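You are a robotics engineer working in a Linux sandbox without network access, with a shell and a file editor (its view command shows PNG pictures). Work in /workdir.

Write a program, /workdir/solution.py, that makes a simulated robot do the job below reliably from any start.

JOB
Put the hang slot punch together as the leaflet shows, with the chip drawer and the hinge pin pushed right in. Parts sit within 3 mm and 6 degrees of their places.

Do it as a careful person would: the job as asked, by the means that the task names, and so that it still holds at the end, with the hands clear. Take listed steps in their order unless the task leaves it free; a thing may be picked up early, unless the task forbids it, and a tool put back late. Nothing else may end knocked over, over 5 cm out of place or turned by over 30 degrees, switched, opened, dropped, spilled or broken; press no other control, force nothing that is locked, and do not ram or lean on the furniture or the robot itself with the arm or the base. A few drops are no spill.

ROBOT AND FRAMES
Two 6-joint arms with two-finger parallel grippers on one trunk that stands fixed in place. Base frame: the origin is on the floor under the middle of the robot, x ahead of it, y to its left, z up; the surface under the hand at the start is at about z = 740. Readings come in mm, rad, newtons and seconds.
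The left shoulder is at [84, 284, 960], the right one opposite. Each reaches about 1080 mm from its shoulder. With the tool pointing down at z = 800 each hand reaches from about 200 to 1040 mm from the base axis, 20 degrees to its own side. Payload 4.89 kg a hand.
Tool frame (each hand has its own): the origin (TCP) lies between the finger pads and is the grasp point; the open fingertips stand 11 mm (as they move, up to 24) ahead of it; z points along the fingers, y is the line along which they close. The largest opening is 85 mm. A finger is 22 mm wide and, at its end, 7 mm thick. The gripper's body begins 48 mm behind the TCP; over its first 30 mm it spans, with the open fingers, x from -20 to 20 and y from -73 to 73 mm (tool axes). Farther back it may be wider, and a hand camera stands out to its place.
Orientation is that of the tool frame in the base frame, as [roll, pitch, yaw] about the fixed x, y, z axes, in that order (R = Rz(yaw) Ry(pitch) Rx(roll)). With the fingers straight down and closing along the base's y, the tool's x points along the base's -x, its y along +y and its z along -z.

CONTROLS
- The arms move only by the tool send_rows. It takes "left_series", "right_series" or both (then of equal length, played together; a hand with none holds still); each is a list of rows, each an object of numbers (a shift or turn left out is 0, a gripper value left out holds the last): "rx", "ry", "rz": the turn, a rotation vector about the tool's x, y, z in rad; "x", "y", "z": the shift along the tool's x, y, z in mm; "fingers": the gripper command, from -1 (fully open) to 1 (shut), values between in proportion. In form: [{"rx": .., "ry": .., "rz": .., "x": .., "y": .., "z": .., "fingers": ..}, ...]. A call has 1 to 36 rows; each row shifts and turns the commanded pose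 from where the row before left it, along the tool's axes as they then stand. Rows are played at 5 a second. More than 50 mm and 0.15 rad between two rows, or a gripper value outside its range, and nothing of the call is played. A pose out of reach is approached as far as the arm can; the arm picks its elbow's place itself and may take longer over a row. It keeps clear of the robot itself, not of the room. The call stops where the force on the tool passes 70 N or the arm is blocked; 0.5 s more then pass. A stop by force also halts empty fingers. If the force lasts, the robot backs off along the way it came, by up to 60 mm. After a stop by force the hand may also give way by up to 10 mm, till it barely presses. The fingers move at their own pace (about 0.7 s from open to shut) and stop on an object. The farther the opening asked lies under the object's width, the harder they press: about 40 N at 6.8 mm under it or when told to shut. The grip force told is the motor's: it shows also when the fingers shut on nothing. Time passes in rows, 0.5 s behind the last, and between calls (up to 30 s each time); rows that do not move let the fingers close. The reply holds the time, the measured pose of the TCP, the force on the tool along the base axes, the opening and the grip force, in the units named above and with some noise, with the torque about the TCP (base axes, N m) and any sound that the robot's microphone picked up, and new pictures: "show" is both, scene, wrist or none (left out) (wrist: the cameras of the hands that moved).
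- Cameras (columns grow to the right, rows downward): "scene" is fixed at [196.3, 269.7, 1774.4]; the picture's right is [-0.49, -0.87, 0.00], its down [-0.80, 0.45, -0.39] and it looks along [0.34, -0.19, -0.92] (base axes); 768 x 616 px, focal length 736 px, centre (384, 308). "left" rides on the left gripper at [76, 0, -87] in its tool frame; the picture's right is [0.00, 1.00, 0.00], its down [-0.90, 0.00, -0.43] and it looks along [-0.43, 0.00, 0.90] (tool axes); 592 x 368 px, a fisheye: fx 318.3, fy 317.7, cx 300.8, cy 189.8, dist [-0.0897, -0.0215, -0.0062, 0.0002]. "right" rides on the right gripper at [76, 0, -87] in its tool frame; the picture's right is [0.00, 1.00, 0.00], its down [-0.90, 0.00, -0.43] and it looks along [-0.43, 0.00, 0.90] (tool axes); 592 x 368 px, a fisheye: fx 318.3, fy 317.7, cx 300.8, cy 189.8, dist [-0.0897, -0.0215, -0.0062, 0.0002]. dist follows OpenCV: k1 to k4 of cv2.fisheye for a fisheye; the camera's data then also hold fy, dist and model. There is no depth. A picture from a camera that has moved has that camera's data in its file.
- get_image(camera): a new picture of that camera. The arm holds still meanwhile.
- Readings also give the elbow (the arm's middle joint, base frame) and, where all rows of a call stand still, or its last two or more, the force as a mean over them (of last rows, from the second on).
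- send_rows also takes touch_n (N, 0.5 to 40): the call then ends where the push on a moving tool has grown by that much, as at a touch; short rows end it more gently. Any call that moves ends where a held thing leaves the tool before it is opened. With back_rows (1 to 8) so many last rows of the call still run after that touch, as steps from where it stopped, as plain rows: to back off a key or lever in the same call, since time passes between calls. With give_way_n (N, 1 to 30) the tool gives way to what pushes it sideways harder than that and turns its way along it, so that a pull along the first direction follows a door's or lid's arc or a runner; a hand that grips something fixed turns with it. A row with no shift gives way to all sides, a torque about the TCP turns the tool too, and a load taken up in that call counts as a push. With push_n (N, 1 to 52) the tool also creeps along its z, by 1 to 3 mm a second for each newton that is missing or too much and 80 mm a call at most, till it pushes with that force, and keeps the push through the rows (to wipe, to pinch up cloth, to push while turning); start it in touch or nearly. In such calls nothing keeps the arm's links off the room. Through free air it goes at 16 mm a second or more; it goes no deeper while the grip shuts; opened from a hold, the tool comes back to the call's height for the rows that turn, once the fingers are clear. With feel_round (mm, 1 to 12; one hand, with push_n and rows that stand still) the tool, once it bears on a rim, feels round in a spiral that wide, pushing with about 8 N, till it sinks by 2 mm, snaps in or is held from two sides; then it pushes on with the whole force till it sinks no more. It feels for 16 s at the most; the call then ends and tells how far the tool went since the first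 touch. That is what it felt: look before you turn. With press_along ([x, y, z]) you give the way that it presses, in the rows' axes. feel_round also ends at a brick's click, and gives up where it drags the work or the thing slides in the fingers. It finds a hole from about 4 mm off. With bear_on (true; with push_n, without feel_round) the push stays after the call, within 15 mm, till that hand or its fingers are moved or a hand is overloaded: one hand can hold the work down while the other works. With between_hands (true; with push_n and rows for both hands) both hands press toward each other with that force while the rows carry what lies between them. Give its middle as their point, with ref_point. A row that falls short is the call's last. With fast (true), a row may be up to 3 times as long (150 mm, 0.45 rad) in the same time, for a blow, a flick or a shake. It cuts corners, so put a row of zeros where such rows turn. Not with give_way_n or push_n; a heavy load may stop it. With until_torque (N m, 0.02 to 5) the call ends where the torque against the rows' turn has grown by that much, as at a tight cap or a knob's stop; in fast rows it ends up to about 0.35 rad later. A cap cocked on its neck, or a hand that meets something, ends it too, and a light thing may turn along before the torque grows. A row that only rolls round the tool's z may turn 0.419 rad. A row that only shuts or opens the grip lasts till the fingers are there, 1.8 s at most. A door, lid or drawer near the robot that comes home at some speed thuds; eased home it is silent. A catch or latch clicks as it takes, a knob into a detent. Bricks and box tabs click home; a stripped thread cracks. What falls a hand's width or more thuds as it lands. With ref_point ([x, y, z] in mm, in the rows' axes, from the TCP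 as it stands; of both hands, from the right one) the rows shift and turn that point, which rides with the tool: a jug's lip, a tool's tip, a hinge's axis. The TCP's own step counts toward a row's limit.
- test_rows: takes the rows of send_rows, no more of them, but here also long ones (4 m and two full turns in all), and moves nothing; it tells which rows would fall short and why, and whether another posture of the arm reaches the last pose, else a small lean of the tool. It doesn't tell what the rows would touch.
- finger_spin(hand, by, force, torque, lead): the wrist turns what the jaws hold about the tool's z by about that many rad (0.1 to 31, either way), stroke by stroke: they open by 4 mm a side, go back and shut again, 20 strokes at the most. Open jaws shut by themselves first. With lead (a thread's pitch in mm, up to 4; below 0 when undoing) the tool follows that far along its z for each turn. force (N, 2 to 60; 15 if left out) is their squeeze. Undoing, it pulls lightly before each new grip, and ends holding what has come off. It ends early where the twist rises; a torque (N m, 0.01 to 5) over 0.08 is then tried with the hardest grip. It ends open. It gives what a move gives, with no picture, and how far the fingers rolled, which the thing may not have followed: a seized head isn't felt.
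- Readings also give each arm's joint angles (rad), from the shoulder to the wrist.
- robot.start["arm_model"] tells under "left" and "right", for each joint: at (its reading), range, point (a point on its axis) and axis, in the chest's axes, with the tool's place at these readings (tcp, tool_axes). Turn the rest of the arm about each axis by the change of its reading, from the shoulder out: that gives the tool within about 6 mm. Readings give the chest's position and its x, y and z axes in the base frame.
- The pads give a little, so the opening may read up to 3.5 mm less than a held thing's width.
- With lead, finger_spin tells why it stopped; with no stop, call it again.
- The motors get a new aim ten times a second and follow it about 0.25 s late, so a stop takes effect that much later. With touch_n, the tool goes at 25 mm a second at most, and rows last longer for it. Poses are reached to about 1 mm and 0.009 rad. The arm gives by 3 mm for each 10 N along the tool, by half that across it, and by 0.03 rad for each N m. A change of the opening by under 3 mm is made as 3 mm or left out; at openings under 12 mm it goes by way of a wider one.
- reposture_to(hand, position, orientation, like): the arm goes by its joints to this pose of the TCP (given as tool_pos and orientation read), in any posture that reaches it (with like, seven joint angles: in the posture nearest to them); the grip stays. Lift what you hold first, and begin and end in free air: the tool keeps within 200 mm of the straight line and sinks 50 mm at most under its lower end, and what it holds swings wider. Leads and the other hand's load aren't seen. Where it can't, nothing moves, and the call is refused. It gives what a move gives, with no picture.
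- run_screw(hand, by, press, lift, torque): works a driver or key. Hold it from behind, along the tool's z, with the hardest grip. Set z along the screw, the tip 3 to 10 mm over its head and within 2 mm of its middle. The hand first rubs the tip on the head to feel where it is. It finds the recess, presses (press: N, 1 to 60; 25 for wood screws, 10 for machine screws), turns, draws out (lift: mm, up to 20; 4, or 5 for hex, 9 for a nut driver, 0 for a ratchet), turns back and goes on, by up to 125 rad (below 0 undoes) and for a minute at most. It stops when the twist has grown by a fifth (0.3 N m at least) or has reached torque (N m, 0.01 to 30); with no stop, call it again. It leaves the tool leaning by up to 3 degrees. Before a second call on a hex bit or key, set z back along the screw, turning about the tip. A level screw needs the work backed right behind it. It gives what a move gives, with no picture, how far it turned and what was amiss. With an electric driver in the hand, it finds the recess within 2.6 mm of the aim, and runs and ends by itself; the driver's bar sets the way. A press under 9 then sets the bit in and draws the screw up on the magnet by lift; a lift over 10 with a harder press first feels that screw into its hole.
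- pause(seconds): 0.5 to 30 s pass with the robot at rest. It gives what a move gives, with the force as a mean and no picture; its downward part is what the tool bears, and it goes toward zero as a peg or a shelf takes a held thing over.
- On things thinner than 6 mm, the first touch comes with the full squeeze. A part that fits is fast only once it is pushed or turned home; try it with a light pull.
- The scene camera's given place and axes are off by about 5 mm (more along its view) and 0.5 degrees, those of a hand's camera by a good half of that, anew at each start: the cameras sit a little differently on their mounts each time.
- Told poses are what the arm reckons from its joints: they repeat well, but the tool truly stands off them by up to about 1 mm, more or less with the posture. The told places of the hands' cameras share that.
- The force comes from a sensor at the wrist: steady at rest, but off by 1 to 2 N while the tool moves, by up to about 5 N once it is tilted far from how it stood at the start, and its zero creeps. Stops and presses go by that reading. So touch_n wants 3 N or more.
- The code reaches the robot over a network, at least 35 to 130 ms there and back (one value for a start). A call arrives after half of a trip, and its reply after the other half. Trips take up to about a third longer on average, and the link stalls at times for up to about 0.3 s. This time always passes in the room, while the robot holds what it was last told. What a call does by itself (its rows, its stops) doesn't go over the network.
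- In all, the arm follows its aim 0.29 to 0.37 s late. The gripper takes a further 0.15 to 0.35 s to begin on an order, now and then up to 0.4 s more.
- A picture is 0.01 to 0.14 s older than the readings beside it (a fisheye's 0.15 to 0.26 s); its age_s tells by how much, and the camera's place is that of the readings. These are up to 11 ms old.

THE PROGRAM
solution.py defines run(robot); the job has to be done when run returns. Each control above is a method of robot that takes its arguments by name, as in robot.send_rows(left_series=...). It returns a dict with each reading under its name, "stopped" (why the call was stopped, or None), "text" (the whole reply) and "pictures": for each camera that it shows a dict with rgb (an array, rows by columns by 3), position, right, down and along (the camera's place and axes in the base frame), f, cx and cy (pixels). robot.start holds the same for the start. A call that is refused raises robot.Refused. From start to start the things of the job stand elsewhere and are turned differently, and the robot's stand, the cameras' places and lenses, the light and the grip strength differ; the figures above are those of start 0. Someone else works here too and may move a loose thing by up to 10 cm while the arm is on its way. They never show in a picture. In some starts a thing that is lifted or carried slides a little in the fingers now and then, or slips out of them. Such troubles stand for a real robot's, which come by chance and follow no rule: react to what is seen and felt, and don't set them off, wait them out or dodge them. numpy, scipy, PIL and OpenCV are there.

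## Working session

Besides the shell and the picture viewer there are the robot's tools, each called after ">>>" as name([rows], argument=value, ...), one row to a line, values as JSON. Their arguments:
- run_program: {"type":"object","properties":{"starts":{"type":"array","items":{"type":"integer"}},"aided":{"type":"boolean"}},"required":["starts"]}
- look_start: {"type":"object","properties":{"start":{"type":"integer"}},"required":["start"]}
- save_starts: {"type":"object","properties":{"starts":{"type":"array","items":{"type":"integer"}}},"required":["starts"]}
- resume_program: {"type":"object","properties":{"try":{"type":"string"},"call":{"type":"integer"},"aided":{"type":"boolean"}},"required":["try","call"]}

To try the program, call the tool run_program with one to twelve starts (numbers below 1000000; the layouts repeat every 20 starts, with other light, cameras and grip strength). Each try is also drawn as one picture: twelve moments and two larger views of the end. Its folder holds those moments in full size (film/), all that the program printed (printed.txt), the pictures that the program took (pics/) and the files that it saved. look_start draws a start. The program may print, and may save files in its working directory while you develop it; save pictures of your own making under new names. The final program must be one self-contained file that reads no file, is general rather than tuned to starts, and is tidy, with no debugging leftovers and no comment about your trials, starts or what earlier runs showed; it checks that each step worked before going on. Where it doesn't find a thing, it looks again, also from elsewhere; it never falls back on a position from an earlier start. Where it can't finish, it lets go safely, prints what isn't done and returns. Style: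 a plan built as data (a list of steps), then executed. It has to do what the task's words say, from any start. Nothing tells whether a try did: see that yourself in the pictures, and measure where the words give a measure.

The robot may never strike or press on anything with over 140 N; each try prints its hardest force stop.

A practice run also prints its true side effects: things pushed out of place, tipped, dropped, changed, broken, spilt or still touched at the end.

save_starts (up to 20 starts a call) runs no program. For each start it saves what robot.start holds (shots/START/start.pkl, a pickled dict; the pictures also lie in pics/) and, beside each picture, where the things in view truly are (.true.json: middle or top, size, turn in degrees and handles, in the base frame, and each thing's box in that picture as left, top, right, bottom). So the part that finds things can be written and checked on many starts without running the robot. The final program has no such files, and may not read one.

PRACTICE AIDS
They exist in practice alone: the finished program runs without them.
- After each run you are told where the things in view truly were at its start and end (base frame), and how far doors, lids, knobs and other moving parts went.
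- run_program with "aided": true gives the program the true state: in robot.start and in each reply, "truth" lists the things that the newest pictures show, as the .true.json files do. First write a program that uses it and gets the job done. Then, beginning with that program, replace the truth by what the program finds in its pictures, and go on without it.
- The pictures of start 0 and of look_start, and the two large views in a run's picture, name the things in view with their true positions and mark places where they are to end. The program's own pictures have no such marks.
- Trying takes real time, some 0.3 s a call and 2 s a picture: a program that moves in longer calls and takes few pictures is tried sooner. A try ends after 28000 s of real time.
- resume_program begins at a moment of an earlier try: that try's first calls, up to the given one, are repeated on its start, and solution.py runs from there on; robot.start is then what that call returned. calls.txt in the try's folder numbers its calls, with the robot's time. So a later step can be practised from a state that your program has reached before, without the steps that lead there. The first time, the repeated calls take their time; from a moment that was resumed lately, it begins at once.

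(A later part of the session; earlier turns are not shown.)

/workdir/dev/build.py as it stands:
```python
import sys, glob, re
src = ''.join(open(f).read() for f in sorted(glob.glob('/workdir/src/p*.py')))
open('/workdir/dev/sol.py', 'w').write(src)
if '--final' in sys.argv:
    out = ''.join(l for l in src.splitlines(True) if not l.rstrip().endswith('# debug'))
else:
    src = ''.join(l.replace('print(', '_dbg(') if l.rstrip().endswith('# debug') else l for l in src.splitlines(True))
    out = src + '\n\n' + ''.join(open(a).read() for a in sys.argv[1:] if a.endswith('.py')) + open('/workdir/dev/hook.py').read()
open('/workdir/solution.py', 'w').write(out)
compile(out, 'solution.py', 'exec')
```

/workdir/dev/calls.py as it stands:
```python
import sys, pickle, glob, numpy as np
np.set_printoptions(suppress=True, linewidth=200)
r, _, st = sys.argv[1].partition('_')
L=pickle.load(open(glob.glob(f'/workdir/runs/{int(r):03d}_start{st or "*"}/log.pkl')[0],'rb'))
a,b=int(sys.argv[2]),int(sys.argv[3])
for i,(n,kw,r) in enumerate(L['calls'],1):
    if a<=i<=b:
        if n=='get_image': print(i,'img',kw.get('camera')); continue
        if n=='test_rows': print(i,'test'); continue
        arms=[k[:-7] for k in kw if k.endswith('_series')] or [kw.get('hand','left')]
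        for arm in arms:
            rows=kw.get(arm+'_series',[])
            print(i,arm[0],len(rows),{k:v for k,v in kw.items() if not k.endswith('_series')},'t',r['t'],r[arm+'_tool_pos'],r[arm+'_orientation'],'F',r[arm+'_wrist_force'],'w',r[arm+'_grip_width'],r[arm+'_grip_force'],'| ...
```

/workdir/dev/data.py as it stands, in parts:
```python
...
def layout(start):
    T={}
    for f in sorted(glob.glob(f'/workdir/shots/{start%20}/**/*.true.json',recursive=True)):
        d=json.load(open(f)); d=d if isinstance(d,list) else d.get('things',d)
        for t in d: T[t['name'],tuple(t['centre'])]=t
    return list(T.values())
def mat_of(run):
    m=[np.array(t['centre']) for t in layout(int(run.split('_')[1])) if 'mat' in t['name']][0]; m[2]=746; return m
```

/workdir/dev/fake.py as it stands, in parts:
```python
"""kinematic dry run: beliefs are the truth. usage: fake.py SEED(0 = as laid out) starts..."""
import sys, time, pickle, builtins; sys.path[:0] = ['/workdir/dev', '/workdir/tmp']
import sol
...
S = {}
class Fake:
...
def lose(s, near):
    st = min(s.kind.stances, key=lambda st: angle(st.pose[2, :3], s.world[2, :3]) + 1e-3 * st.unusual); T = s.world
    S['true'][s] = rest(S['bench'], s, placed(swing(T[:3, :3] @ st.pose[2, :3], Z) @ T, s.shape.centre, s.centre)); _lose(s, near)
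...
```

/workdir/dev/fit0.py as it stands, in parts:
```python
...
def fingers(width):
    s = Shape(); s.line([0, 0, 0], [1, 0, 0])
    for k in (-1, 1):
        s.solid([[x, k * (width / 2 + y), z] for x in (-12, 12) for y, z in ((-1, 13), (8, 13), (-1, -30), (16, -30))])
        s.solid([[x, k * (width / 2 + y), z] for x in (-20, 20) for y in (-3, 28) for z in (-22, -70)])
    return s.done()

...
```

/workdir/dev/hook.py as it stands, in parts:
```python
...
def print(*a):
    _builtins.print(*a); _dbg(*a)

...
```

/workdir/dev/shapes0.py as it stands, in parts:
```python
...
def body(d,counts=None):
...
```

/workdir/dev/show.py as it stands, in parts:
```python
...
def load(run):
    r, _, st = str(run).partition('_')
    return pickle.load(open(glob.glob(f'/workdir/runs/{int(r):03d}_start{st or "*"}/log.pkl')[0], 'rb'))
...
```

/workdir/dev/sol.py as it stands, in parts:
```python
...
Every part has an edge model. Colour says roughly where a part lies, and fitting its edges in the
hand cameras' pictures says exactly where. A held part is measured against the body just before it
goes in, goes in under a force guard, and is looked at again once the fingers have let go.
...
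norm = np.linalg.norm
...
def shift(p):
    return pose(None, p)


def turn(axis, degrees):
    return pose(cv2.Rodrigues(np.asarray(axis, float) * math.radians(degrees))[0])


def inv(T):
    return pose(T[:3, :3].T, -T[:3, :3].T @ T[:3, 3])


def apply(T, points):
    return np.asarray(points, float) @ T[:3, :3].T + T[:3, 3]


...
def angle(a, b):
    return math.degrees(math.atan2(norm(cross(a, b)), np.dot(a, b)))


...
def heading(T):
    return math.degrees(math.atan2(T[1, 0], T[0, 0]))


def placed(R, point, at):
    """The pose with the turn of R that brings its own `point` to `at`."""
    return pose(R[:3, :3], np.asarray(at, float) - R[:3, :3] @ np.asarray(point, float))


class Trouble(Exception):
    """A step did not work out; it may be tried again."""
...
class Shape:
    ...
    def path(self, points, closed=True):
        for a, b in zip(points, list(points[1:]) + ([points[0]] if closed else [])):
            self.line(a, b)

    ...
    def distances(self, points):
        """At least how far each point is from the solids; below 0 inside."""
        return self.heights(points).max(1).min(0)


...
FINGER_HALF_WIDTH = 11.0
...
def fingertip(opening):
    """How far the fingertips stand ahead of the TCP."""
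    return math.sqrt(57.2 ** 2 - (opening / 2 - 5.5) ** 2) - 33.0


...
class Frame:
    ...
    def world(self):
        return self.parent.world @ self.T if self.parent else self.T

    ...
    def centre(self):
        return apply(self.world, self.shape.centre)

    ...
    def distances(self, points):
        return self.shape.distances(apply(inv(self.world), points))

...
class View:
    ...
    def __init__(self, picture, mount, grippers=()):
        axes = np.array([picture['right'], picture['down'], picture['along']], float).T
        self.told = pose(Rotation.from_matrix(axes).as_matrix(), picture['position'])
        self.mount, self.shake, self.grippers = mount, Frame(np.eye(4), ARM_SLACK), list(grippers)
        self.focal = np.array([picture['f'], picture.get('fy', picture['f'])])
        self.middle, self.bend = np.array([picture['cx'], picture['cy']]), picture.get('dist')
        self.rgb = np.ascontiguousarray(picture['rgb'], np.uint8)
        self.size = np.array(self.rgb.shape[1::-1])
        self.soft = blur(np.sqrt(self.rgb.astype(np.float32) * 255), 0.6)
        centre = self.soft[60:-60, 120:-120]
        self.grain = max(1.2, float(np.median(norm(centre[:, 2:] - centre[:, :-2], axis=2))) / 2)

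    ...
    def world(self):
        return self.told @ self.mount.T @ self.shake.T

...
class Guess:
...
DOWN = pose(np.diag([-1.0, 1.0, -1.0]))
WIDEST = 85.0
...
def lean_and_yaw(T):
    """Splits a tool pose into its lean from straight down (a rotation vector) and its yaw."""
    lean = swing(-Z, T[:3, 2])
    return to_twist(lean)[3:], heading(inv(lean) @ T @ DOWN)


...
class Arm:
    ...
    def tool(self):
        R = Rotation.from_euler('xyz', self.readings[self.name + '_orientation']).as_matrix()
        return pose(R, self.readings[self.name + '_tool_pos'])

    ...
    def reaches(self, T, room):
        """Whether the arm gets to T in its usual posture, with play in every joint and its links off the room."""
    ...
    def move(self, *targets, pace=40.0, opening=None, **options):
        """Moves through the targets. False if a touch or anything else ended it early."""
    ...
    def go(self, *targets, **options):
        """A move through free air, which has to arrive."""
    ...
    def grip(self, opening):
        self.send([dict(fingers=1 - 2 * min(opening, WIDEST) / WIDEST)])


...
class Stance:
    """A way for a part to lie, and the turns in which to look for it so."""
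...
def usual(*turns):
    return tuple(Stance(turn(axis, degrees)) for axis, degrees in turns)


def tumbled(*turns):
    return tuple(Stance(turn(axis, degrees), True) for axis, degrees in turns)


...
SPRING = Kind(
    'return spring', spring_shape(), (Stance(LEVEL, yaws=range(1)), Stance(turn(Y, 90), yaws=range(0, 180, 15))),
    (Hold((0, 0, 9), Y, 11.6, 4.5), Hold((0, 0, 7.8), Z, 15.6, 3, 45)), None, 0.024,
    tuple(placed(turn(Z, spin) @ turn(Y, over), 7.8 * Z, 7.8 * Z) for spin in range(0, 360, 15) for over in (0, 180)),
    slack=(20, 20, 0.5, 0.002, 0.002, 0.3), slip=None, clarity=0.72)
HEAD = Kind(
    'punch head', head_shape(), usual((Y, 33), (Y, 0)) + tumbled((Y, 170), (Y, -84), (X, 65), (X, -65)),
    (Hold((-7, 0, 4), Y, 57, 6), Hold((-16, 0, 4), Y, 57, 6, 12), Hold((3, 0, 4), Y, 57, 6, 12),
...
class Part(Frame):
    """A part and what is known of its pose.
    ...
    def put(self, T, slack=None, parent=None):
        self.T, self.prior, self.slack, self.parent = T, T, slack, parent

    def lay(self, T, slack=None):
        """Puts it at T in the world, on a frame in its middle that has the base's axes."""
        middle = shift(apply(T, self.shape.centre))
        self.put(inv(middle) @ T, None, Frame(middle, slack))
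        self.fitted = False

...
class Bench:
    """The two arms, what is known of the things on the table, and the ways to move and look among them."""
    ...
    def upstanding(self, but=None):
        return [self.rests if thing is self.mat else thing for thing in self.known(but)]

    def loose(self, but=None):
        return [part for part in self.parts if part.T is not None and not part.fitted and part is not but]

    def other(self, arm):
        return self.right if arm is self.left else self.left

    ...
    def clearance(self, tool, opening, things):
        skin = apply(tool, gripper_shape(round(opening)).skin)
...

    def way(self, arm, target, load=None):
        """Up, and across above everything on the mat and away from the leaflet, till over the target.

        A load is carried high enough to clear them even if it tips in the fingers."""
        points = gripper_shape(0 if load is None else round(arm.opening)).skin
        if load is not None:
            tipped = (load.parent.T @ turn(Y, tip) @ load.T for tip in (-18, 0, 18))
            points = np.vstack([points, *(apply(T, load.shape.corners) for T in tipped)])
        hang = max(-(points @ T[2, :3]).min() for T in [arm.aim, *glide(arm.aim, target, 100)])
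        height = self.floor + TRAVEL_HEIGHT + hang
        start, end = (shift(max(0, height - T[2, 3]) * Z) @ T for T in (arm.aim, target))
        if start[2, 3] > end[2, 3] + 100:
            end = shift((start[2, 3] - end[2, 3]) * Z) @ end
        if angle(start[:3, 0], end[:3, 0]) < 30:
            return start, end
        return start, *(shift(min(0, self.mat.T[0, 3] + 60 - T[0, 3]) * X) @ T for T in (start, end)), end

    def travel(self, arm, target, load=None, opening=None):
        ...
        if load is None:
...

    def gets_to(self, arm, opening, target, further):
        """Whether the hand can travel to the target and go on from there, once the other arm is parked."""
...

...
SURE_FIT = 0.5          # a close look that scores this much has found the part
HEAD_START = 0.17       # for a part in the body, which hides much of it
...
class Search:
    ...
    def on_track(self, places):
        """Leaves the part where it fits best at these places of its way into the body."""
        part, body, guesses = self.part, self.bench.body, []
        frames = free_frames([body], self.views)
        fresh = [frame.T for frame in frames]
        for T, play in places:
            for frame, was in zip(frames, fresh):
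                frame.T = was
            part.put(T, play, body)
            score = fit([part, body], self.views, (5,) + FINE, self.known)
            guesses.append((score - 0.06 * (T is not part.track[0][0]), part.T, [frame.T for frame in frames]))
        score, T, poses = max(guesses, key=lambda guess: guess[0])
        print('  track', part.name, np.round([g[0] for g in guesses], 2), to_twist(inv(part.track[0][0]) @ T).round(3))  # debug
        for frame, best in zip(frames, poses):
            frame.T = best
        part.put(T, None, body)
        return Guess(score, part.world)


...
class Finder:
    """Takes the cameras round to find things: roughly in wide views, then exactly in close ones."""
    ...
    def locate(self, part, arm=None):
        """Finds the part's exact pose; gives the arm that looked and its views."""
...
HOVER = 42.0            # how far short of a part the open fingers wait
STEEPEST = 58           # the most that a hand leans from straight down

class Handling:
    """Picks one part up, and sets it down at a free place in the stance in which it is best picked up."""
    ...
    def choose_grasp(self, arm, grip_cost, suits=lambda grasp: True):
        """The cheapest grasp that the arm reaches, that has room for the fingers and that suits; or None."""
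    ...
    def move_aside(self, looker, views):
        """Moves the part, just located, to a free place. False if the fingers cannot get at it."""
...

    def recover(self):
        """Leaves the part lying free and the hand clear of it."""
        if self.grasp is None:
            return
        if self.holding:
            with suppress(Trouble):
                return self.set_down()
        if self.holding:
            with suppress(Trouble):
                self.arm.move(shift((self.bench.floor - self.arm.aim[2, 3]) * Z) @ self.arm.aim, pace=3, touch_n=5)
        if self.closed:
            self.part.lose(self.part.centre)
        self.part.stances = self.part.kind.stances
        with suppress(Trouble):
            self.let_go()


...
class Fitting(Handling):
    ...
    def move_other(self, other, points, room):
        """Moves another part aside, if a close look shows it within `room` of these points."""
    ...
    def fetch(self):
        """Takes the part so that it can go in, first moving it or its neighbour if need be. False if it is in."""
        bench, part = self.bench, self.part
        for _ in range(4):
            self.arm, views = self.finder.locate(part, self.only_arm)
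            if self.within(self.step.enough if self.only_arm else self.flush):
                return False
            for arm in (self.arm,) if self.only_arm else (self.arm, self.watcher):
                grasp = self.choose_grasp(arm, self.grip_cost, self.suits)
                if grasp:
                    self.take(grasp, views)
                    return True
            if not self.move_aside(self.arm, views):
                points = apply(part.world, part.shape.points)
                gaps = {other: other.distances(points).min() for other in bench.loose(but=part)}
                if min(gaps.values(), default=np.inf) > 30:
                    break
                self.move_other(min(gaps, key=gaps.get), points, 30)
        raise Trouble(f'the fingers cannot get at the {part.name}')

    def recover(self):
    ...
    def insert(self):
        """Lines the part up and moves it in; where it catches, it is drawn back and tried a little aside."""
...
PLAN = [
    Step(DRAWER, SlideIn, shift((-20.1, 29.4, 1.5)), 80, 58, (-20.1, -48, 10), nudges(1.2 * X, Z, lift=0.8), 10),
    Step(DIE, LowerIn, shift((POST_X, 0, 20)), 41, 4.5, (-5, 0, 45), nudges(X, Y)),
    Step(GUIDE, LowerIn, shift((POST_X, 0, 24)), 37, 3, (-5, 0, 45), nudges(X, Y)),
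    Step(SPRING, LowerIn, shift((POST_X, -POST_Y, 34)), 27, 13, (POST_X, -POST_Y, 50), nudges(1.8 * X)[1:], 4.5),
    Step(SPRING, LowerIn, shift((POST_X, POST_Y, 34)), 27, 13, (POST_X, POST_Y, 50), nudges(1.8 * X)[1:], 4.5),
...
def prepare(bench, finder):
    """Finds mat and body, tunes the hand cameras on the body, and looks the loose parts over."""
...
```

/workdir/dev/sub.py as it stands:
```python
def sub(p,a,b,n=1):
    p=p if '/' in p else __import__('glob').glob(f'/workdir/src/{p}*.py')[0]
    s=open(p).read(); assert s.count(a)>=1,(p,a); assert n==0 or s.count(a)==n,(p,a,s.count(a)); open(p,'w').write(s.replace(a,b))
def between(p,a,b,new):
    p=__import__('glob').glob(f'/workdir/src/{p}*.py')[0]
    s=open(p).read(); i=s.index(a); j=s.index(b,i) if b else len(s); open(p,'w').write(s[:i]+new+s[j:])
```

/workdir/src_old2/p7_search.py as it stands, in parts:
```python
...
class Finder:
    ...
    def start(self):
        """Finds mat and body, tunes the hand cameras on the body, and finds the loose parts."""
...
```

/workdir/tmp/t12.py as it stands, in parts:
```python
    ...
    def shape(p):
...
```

```bash
cd /workdir; python3 dev/calls.py 25_201 71 73 | cut -c1-130; cat > tmp/dist.py <<'EOF'
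import pickle, glob, numpy as np, sys
np.set_printoptions(suppress=True)
for d in sorted(glob.glob('/workdir/runs/0[12]*_start*')):
    r = int(d.split('/')[-1][:3])
    if r < 13 or r in (14, 18, 23, 24): continue
    try: L = pickle.load(open(d + '/log.pkl', 'rb'))['calls']
    except Exception: continue
    first = {}; prev = None; touched = set(); mat = None
    for i, (n, kw, rep) in enumerate(L):
        T = rep.get('truth')
        if not T: continue
        for t in T:
            if 'body' in t['name'] and mat is None: mat = np.array(t['centre'])[:2] - (42, 0)
        if prev is not None and mat is not None and rep.get('left_grip_force', 0) < 5 and rep.get('right_grip_force', 0) < 5:
            for t in T:
                same = [np.array(p['centre']) for p in prev if p['name'] == t['name']]
                c = np.array(t['centre'])
                if same and len(same) == sum(u['name'] == t['name'] for u in T) and 'mat' not in t['name']:
                    dd = [np.linalg.norm(c - s) for s in same]; s = same[int(np.argmin(dd))]
                    if 25 < min(dd) < 130 and abs(c[2] - s[2]) < 12 and c[2] < 770 and held < 5:
                        print(d[-12:], i, t['name'], (s[:2] - mat).round(), '->', (c[:2] - mat).round(), c[2], t.get('tilt'))
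        prev = T; held = max(rep.get('left_grip_force', 0), rep.get('right_grip_force', 0))
EOF
python3 tmp/dist.py
```

```text
71 r 1 {} t 134.0 [288.4, -240.7, 771.8] [3.131, -0.312, 2.634] F [-0.3, 0.1, -0.1] w 22.1 41.5 | oF [0.1, -0.1, 0.4] 
72 test
73 r 6 {} t 136.3 [299.6, -231.9, 883.7] [3.135, -0.312, 2.719] F [-0.4, 0.0, -0.9] w 31.7 0.1 | oF [0.3, 0.5, 0.7] 
/013_start80 48 chip drawer [-124. -184.] -> [ -63. -176.] 754.0 0
/013_start82 161 return spring [-148.  271.] -> [-124.  339.] 754.0 0
/013_start87 243 hinge pin [ -59. -398.] -> [ -56. -454.] 747.0 57
/013_start91 138 return spring [-91.  71.] -> [-98. -17.] 754.0 0
/013_start96 57 chip drawer [ -39. -216.] -> [-101. -185.] 754.0 0
/015_start82 58 chip drawer [  59. -115.] -> [  -5. -134.] 754.0 0
016_start120 66 chip drawer [-117. -185.] -> [ -67. -197.] 754.0 0
016_start120 67 chip drawer [ -67. -197.] -> [ -31. -205.] 754.0 0
016_start122 109 chip drawer [  58. -115.] -> [ 105. -113.] 754.0 0
017_start132 206 return spring [-107.  299.] -> [-107.  343.] 754.0 0
019_start144 64 chip drawer [-146. -262.] -> [-125. -244.] 755.0 0
019_start144 66 chip drawer [-123. -242.] -> [ -89. -214.] 754.0 0
019_start145 85 chip drawer [ -86. -198.] -> [ -81. -173.] 755.0 0
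019_start145 87 chip drawer [ -79. -162.] -> [ -70. -125.] 754.0 0
019_start147 291 hinge pin [ -58. -398.] -> [ -55. -461.] 747.0 69
019_start147 292 hinge pin [ -55. -461.] -> [ -43. -487.] 745.0 78
019_start147 293 hinge pin [ -43. -487.] -> [ -12. -514.] 745.0 81
019_start147 294 hinge pin [ -12. -514.] -> [ -11. -544.] 745.0 143
019_start150 64 chip drawer [-127. -231.] -> [-105. -212.] 755.0 0
019_start150 66 chip drawer [-100. -207.] -> [ -66. -177.] 754.0 0
019_start151 64 chip drawer [-121.  -96.] -> [-89. -91.] 755.0 0
019_start151 65 chip drawer [-89. -91.] -> [-47. -85.] 754.0 0
020_start168 174 return spring [-60.  19.] -> [-25.  62.] 754.0 0
020_start170 174 return spring [ 44. 102.] -> [ 13. 144.] 754.0 0
022_start188 64 chip drawer [ -38. -121.] -> [ -12. -106.] 755.0 0
025_start196 86 chip drawer [ -39. -216.] -> [ -72. -164.] 754.0 0
025_start198 674 punch head [ 33. 304.] -> [ 57. 297.] 764.0 168
025_start202 115 chip drawer [  61. -117.] -> [  -3. -118.] 754.0 0
025_start206 234 guide block [37. 72.] -> [40. 98.] 751.0 0
025_start206 360 return spring [-17. 172.] -> [-82. 217.] 754.0 0
```

```bash
cd /workdir; grep -n "FINGER_PROFILE =" -A2 src/p2_shapes.py; grep -h -B1 -A3 "track chip drawer.*\(0\.4 \|0\.43\)" runs/0{16,17,19,20,21,22,25}_start*/debug.txt | grep -B1 -A2 found | cut -c1-200 | head -20; grep -n "HEAD_START\|SURE_FIT" src/*.py | cut -c1-170; grep -n "def distances" -B2 -A14 src/p2_shapes.py src/p3_vision.py | cut -c1-150 | head -60
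```

```text
241:FINGER_PROFILE = (      # how far up from the tip, how thick there, and half as wide
242-    (0, 7, 11), (5, 7, 11), (6, 12.5, 11), (34, 13, 11), (44, 28, 20), (51, 32, 20), (60, 32, 20))
243-
[112]   track chip drawer [0.23 0.26 0.3  0.34 0.34 0.38 0.43 0.43 0.43] [  0.326 -71.269  -0.778   0.009  -0.003  -0.006]
[112] found chip drawer [ 553.6 -115.2  754.5] [0.001 0.004 1.   ] -1 [0.86 0.87] 0.86
[113]    grasp cost 4.3
[115] pick right [ 553.1 -157.5  772. ] [ 0.11 -0.    0.  ] -91 (0, -82.3, 9) 41.8 moved [ 0.1  0.3 -0.2] [0.86 0.87 0.79]
--
[405]   track chip drawer [0.23 0.25 0.28 0.32 0.32 0.37 0.34 0.37 0.4 ] [  0.22  -76.033  -0.83    0.002  -0.002  -0.006]
[405] found chip drawer [ 552.6 -113.2  754.8] [0.003 0.005 1.   ] 0 [0.79 0.76] 0.77
[406]    grasp cost 4.3
[408] pick right [ 552.5 -155.8  773. ] [ 0.11 -0.    0.  ] -90 (0, -82.3, 9) 41.8 moved [0.2 0.  0.5] [0.79 0.76 0.74]
src/p7_search.py:6:SURE_FIT = 0.5          # a close look that scores this much has found the part
src/p7_search.py:7:HEAD_START = 0.17       # for a part in the body, which hides much of it
src/p7_search.py:226:            if best.score > 1.2 * SURE_FIT:
src/p7_search.py:314:            if score > max(GOOD_FIT, SURE_FIT - 0.015 * count) and not self.taken(part, part.world):
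src/p7_search.py:331:        if entered.score + HEAD_START > free.score:
src/p7_search.py:333:        return max(entered.score + HEAD_START, free.score)
src/p8_skills.py:338:        if score + HEAD_START < SURE_FIT or not self.within(self.flush):
src/p2_shapes.py-83-        return ((np.maximum(enter, 0) < np.minimum(leave, 1)) & (end.max(1) > 0)).any(0)
src/p2_shapes.py-84-
src/p2_shapes.py:85:    def distances(self, points):
src/p2_shapes.py-86-        """At least how far each point is from the solids; below 0 inside."""
src/p2_shapes.py-87-        return self.heights(points).max(1).min(0)
src/p2_shapes.py-88-
src/p2_shapes.py-89-
src/p2_shapes.py-90-POST_X, POST_Y, POST_TOP = 3.0, 17.0, 57.0
src/p2_shapes.py-91-BODY_SIDE, CHEEK_TOP = 38.0, 69.7
src/p2_shapes.py-92-
src/p2_shapes.py-93-
src/p2_shapes.py-94-def body_shape():
src/p2_shapes.py-95-    """Origin under the middle of the base; the tower is at +x, the drawer's tunnel at -y."""
src/p2_shapes.py-96-    s, top, side = Shape(), 19.6, BODY_SIDE
src/p2_shapes.py-97-    s.line((-59, -28.7, top), (-59, 28.7, top))
src/p2_shapes.py-98-    s.line((33.2, -side, top), (33.2, side, top))
src/p2_shapes.py-99-    s.path([(-26, -15.7, top), (-9.1, -15.7, top), (-9.1, 15.7, top), (-26, 15.7, top)])
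--
src/p3_vision.py-18-        return [self] + (self.parent.chain() if self.parent else [])
src/p3_vision.py-19-
src/p3_vision.py:20:    def distances(self, points):
src/p3_vision.py-21-        return self.shape.distances(apply(inv(self.world), points))
src/p3_vision.py-22-
src/p3_vision.py-23-    def hides(self, points, eye, shrink):
src/p3_vision.py-24-        back = inv(self.world)
src/p3_vision.py-25-        return self.shape.hides(apply(back, points), apply(back, eye), shrink)
src/p3_vision.py-26-
src/p3_vision.py-27-
src/p3_vision.py-28-ARM_SLACK = (0.5, 0.5, 0.5, 0.0015, 0.0015, 0.0015)
src/p3_vision.py-29-
src/p3_vision.py-30-
src/p3_vision.py-31-class View:
src/p3_vision.py-32-    """One picture with its camera. `mount` corrects the told camera pose, `shake` the arm's."""
src/p3_vision.py-33-
src/p3_vision.py-34-    def __init__(self, picture, mount, grippers=()):
```

```bash
cd /workdir; cat > tmp/e2.py <<'EOF'
import sys; sys.path.insert(0, '/workdir/dev')
from sub import *
sub('p7', '''HEAD_START = 0.17       # for a part in the body, which hides much of it
''', '''IN_PLACE = 0.45         # and this much for a part in the body, which hides much of it
''')
sub('p7', '''        return Guess(score, part.world)
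''', '''        return Guess(score / part.kind.clarity, part.world)
''')
sub('p7', '''        if entered.score + HEAD_START > free.score:
            part.lay(entered.T, (1, 1, 1, 0.01, 0.01, 0.01))
        return max(entered.score + HEAD_START, free.score)
''', '''        if entered.score < max(IN_PLACE, free.score - 0.17):
            return free.score
        part.lay(entered.T, (1, 1, 1, 0.01, 0.01, 0.01))
        return 1
''')
sub('p8', '''        if score + HEAD_START < SURE_FIT or not''', '''        if score < IN_PLACE or not''')
sub('p5', '''usual((Y, 33), (Y, 0)) + tumbled((Y, 170), (Y, -84),''', '''usual((Y, 0), (Y, 33)) + tumbled((Y, 180), (Y, -84),''')
sub('p6', '''        A load is carried high enough to clear them even if it tips in the fingers."""''',
 '''        A load is drawn in from the table's edge, and carried high enough even if it tips in the fingers."""''')
sub('p6', '''        if angle(start[:3, 0], end[:3, 0]) < 30:
            return start, end
        return start, *(shift(min(0, self.mat.T[0, 3] + 60 - T[0, 3]) * X) @ T for T in (start, end)), end
''', '''        rise, inward = [start], 0 if load is None else self.mat.T[0, 3] - 85 - load.centre[0]
        if inward > 15:
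            rise = [shift(38 * Z) @ arm.aim, shift(inward * X) @ start]
        if angle(start[:3, 0], end[:3, 0]) < 30:
            return *rise, end
        return *rise, *(shift(min(0, self.mat.T[0, 3] + 60 - T[0, 3]) * X) @ T for T in (rise[-1], end)), end
''')
sub('p8', '''    def recover(self):
        """Leaves the part lying free''', '''    def pushes(self):
        """The ways to push the part along with one fingertip: merit, the tool's first pose and its last."""
        bench, part, tip = self.bench, self.part, (0, WIDEST / 2 + 6, fingertip(WIDEST))
        points, things = apply(part.world, part.shape.points), [bench.room, *bench.upstanding(but=part)]
        for course in heading(bench.body.T) + np.arange(0, 360, 30):
            ahead, across = turn(Z, course)[:3, :2].T
            gaps = [min(thing.distances(points + s * ahead + 2 * Z).min() for thing in things)
                    for s in np.linspace(0, PUSH, 9)]
            if min(gaps) < -0.7:
                continue
            behind = part.centre + (((points - part.centre) @ ahead).min() - FINGER_HALF_WIDTH - 2) * ahead
            for yaw, aside, up in itertools.product((0, 90, 180, 270), (0, -1.5, 1.5, -3, 3), (-3, 0, 3)):
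                first = placed(turn(Z, course + yaw) @ DOWN, tip, behind + aside * across + up * Z)
                moves = [*np.outer((0, 15, 30, HOVER), Z), *np.outer(np.linspace(7, PUSH, 5), ahead)]
                if all(bench.clearance(shift(move) @ first, WIDEST, things) > 0.8 for move in moves):
                    yield min(gaps[-1], 6) - abs(aside) - up, first, shift(PUSH * ahead) @ first

    def push_free(self):
        """Pushes the part out of a place where the fingers cannot close on it. False if there is no way to."""
        bench = self.bench
        for (_, first, last), arm in itertools.product(sorted(self.pushes(), key=lambda push: -push[0]), bench.arms):
            above = shift(HOVER * Z) @ first
            if all(arm.reaches(T, bench.room) for T in (first, last)) and bench.gets_to(arm, WIDEST, above, first):
                print('push', arm.name, round(_, 1), first[:3, 3].round(1), last[:3, 3].round(1), round(lean_and_yaw(first)[1]))  # debug
                bench.travel(arm, above, opening=WIDEST)
                if arm.move(first, pace=3, touch_n=5):
                    arm.move(last, pace=2, touch_n=6)
                print('pushed', arm.tool[:3, 3].round(1), arm.readings['stopped'])  # debug
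                arm.go(shift(HOVER * Z) @ arm.aim, pace=8)
                self.part.lose(self.part.centre + (arm.aim - above)[:3, 3])
                return True
        return False

    def recover(self):
        """Leaves the part lying free''')
sub('p8', '''STEEPEST = 58 ''', '''PUSH = 34.0             # how far a part is pushed that cannot be gripped where it lies
STEEPEST = 58 ''')
sub('p8', '''            if not self.move_aside(self.arm, views):
                points = apply(part.world, part.shape.points)
                gaps = {other: other.distances(points).min() for other in bench.loose(but=part)}
                if min(gaps.values(), default=np.inf) > 30:
                    break
                self.move_other(min(gaps, key=gaps.get), points, 30)
''', '''            if not self.move_aside(self.arm, views):
                points = apply(part.world, part.shape.points)
                gaps = {other: other.distances(points).min() for other in bench.loose(but=part)}
                if min(gaps.values(), default=np.inf) < 30 and self.failures % 2 == 0:
                    self.move_other(min(gaps, key=gaps.get), points, 30)
                elif not self.push_free():
                    break
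''')
EOF
python3 tmp/e2.py; export OMP_NUM_THREADS=1 OPENBLAS_NUM_THREADS=1; python3 dev/build.py; python3 dev/names.py; cat > tmp/t_push.py <<'EOF'
import sys; sys.path[:0] = ['/workdir/dev', '/workdir/tmp']; sys.argv.append('-x')
import fake; from fake import *
n = 6
S.update(T=layout(n), mat=mat_of(f'0_{n}'), true={}, moved=set(), step='prepare', h=None, cg=0, tests=0, tumble=False, rng=None)
r = Fake(n)
bench = Bench(r, [Part(step.kind, step.track) for step in PLAN]); finder = Finder(bench)
fittings = [step.skill(bench, finder, step, part) for step, part in zip(PLAN, bench.parts)]
prepare(bench, finder)
for i in (0, 1, 2, 3):
    bench.parts[i].put(PLAN[i].seat, None, bench.body); bench.parts[i].fitted = True
f = fittings[4]; S['h'] = f; sp = f.part
B, M = bench.body.T, bench.mat.T
cases = {'slot stand': B @ shift((25, 24, 19.6)), 'slot mid': B @ shift((24, 3, 19.6)), 'slot lying': B @ placed(turn(X, 90), (0, 0, 7.8), (25, -10, 25.4)),
         'rests': M @ shift((-58, 280, 0)), 'rests lying': M @ placed(turn(Y, 90), (0, 0, 7.8), (-58, 285, 5.8)),
         'front of guide': B @ shift((-44, 5, 19.6)), 'channel': B @ shift((45, 20, 50)), 'channel lying': B @ placed(turn(X, 90), (0, 0, 7.8), (45, 10, 55.8)),
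         'on guide': B @ shift((12, 0, 34)), 'by post': B @ placed(turn(X, 90), (0, 0, 7.8), (3, 3, 39.8)), 'by tower': B @ shift((66, 0, 0)), 'by side': B @ shift((10, 44.5, 0)),
         'by handle': B @ shift((-3, -45, 0))}
for k, T in cases.items():
    sp.lay(T); t0 = time.process_time()
    g = f.choose_grasp(bench.left, f.tilt_cost) or f.choose_grasp(bench.right, f.tilt_cost)
    t0 = time.process_time(); P = sorted(f.pushes(), key=lambda p: -p[0]); dt = time.process_time() - t0
    print(k, 'grasp' if g else 'NO GRASP', len(P), round(dt, 1), *[(round(m, 1), (inv(B) @ a)[:3, 3].round().tolist(), (b - a)[:2, 3].round().tolist(), round(lean_and_yaw(a)[1])) for m, a, b in P[:1]])
EOF
python3 tmp/t_push.py 2>&1 | grep -v "no grasp\|grasp cost"
```

```text
undefined set()
attrs never set {'sliding_window_view', 'get_image', 'send_rows', 'equations', 'default_rng', 'test_rows', 'stride_tricks', 'uniform', 'normal', 'Refused'}
unused set() attrs unread set()
long lines []
Still running in the background as job /tmp/bash_jobs.1000/03ae02926aa4 (pid 15353).
```

```bash
cd /workdir; kill -- -$(cat /tmp/bash_jobs.1000/03ae02926aa4/pid); export OMP_NUM_THREADS=1 OPENBLAS_NUM_THREADS=1; (timeout -s INT 60 python3 -u tmp/t_push.py 2>&1 | tail -25 | cut -c1-200)
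```

```text
                        ~~~^^^^^^^^^^^^^^^^^^^^^^^^^^^^^^^^^^^^^^^^^^^^^^^^^^^^^^^^^^^^^^^^^^^^^^^^^
  File "/workdir/dev/sol.py", line 1590, in <genexpr>
    if cost < least and all(arm.reaches(pick @ shift(-back * Z), bench.room) for back in (0, HOVER)):
                            ~~~~~~~~~~~^^^^^^^^^^^^^^^^^^^^^^^^^^^^^^^^^^^^^
  File "/workdir/dev/sol.py", line 781, in reaches
    joints = self.solve(T, self.zero)
  File "/workdir/dev/sol.py", line 767, in solve
    error = np.r_[(T[:3, 3] - M[:3, 3]) / 300, to_twist(T @ inv(M))[3:]]
                                               ~~~~~~~~^^^^^^^^^^^^
  File "/workdir/dev/sol.py", line 58, in to_twist
    return np.r_[T[:3, 3], Rotation.from_matrix(T[:3, :3]).as_rotvec()]
                           ~~~~~~~~~~~~~~~~~~~~^^^^^^^^^^^
  File "scipy/spatial/transform/_rotation.pyx", line 1151, in scipy.spatial.transform._rotation.Rotation.from_matrix
    if not (np.all(np.isfinite(atol)) and np.all(np.isfinite(rtol))):
                                          ~~~~~~^^^^^^^^^^^^^^^^^^^
    return _wrapreduction_any_all(a, np.logical_and, 'all', axis, out,
                                  keepdims=keepdims, where=where)
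    return reduction(axis=axis, out=out, **passkwargs)
    def _all(a, axis=None, dtype=None, out=None, keepdims=False, *, where=True):
    
KeyboardInterrupt
```

```bash
cd /workdir; export OMP_NUM_THREADS=1 OPENBLAS_NUM_THREADS=1; sed -i "s/    g = f.choose_grasp(bench.left, f.tilt_cost) or .*/    g = None if k.startswith(('slot', 'rests')) else f.choose_grasp(bench.left, f.tilt_cost)/" tmp/t_push.py; (timeout -s INT 500 python3 -u tmp/t_push.py 2>&1 | grep -v "no grasp\|grasp cost" | tail -25 | cut -c1-200)
```

```text
slot stand NO GRASP 10 0.2 (9, [74.0, 5.0, 35.0], [0.0, 34.0], 90)
slot mid NO GRASP 12 0.2 (np.float32(3.8), [74.0, -16.0, 35.0], [0.0, 34.0], 90)
slot lying NO GRASP 6 0.2 (np.float32(5.0), [74.0, -30.0, 33.0], [0.0, 34.0], 90)
rests NO GRASP 48 0.4 (np.float32(5.3), [-52.0, 261.0, 15.0], [0.0, 34.0], 90)
rests lying NO GRASP 48 0.4 (np.float32(5.0), [-52.0, 266.0, 13.0], [0.0, 34.0], 90)
front of guide grasp 74 0.7 (np.float32(5.3), [-92.0, -14.0, 35.0], [0.0, 34.0], -90)
channel grasp 42 0.6 (9, [26.0, -28.0, 65.0], [34.0, 0.0], 0)
channel lying grasp 164 0.8 (6, [26.0, -38.0, 66.0], [34.0, 0.0], 0)
on guide grasp 2 0.2 (np.float32(-2.1), [62.0, -19.0, 55.0], [0.0, 34.0], 90)
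by post grasp 6 0.2 (np.float32(3.6), [-27.0, 2.0, 47.0], [-34.0, 0.0], -90)
by tower grasp 0 0.4
by side grasp 0 0.4
by handle NO GRASP 0 0.2
```

```bash
cd /workdir; cat > dev/exp_odd.py <<'EOF'
# throw-away stress test: turns parts over on purpose, and lets the springs fall into narrow places
_travel, _SEEN, _RNG = Bench.travel, set(), []
def _dropping(self, arm, target, load=None, opening=None):
    if load is not None and load.kind is SPRING and load not in _SEEN and abs(load.world[2, 2]) > 0.9:
        rng = _RNG[0]
        _SEEN.add(load)
        if len(_SEEN) == 1 and self.parts[5].distances([apply(self.mat.T, (-58, 285, 15))])[0] > 30:
            spot = apply(self.mat.T, (-58, rng.uniform(272, 298), 25))
        elif len(_SEEN) == 1:
            spot = apply(self.body.T, (rng.uniform(-20, 45), rng.uniform(-25, 25), 62))
        else:
            spot = apply(self.body.T, (25, rng.uniform(-15, 15), 50))
        _travel(self, arm, shift(spot + 8 * Z - load.centre + 0) @ arm.aim if False else placed(turn(Z, 0) @ DOWN, apply(load.parent.T @ load.T, load.shape.centre), spot + 8 * Z), load)
        arm.grip(24)
        arm.go(shift(40 * Z) @ arm.aim, pace=10)
        arm.grip(0)
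        raise Trouble(f'injected drop at {spot.round()}')
    return _travel(self, arm, target, load, opening)
Bench.travel = _dropping

_assemble = assemble
def assemble(fittings):
    if not _RNG:
        bench, finder = fittings[0].bench, fittings[0].finder
        rng = np.random.default_rng(int(abs(bench.robot.start['pictures']['scene']['position'][0]) * 1000))
        _RNG.append(rng)
        for i in [5] + list(rng.choice([0, 2, 6], 2, replace=False)):
            part = bench.parts[i]; kind = part.kind
            odd = [turn(Y, 170), turn(Y, 190), turn(X, 95), turn(X, -95)][rng.choice(4, p=(0.4, 0.3, 0.15, 0.15))]
            for _ in range(2):
                h = Handling(bench, finder, part)
                try:
                    sighting = finder.locate(part)
                    if angle(part.world[2, :3], odd[2, :3]) < 35: break
                    part.kind = replace(kind, stances=(Stance(odd),) + kind.stances)
                    h.move_aside(*sighting)
                    part.kind = kind
                    part.lose(part.last_seen if part.T is None else part.centre)
                except Trouble as trouble:
                    part.kind = kind
                    print('turning', part.name, trouble)
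                    h.recover()
            try:
                finder.locate(part)
                print('turned', part.name, part.world[2, :3].round(2))
            except Trouble as trouble:
                print('turning', part.name, trouble)
    _assemble(fittings)
EOF
python3 dev/build.py dev/exp_odd.py
```

```text
(no output)
```

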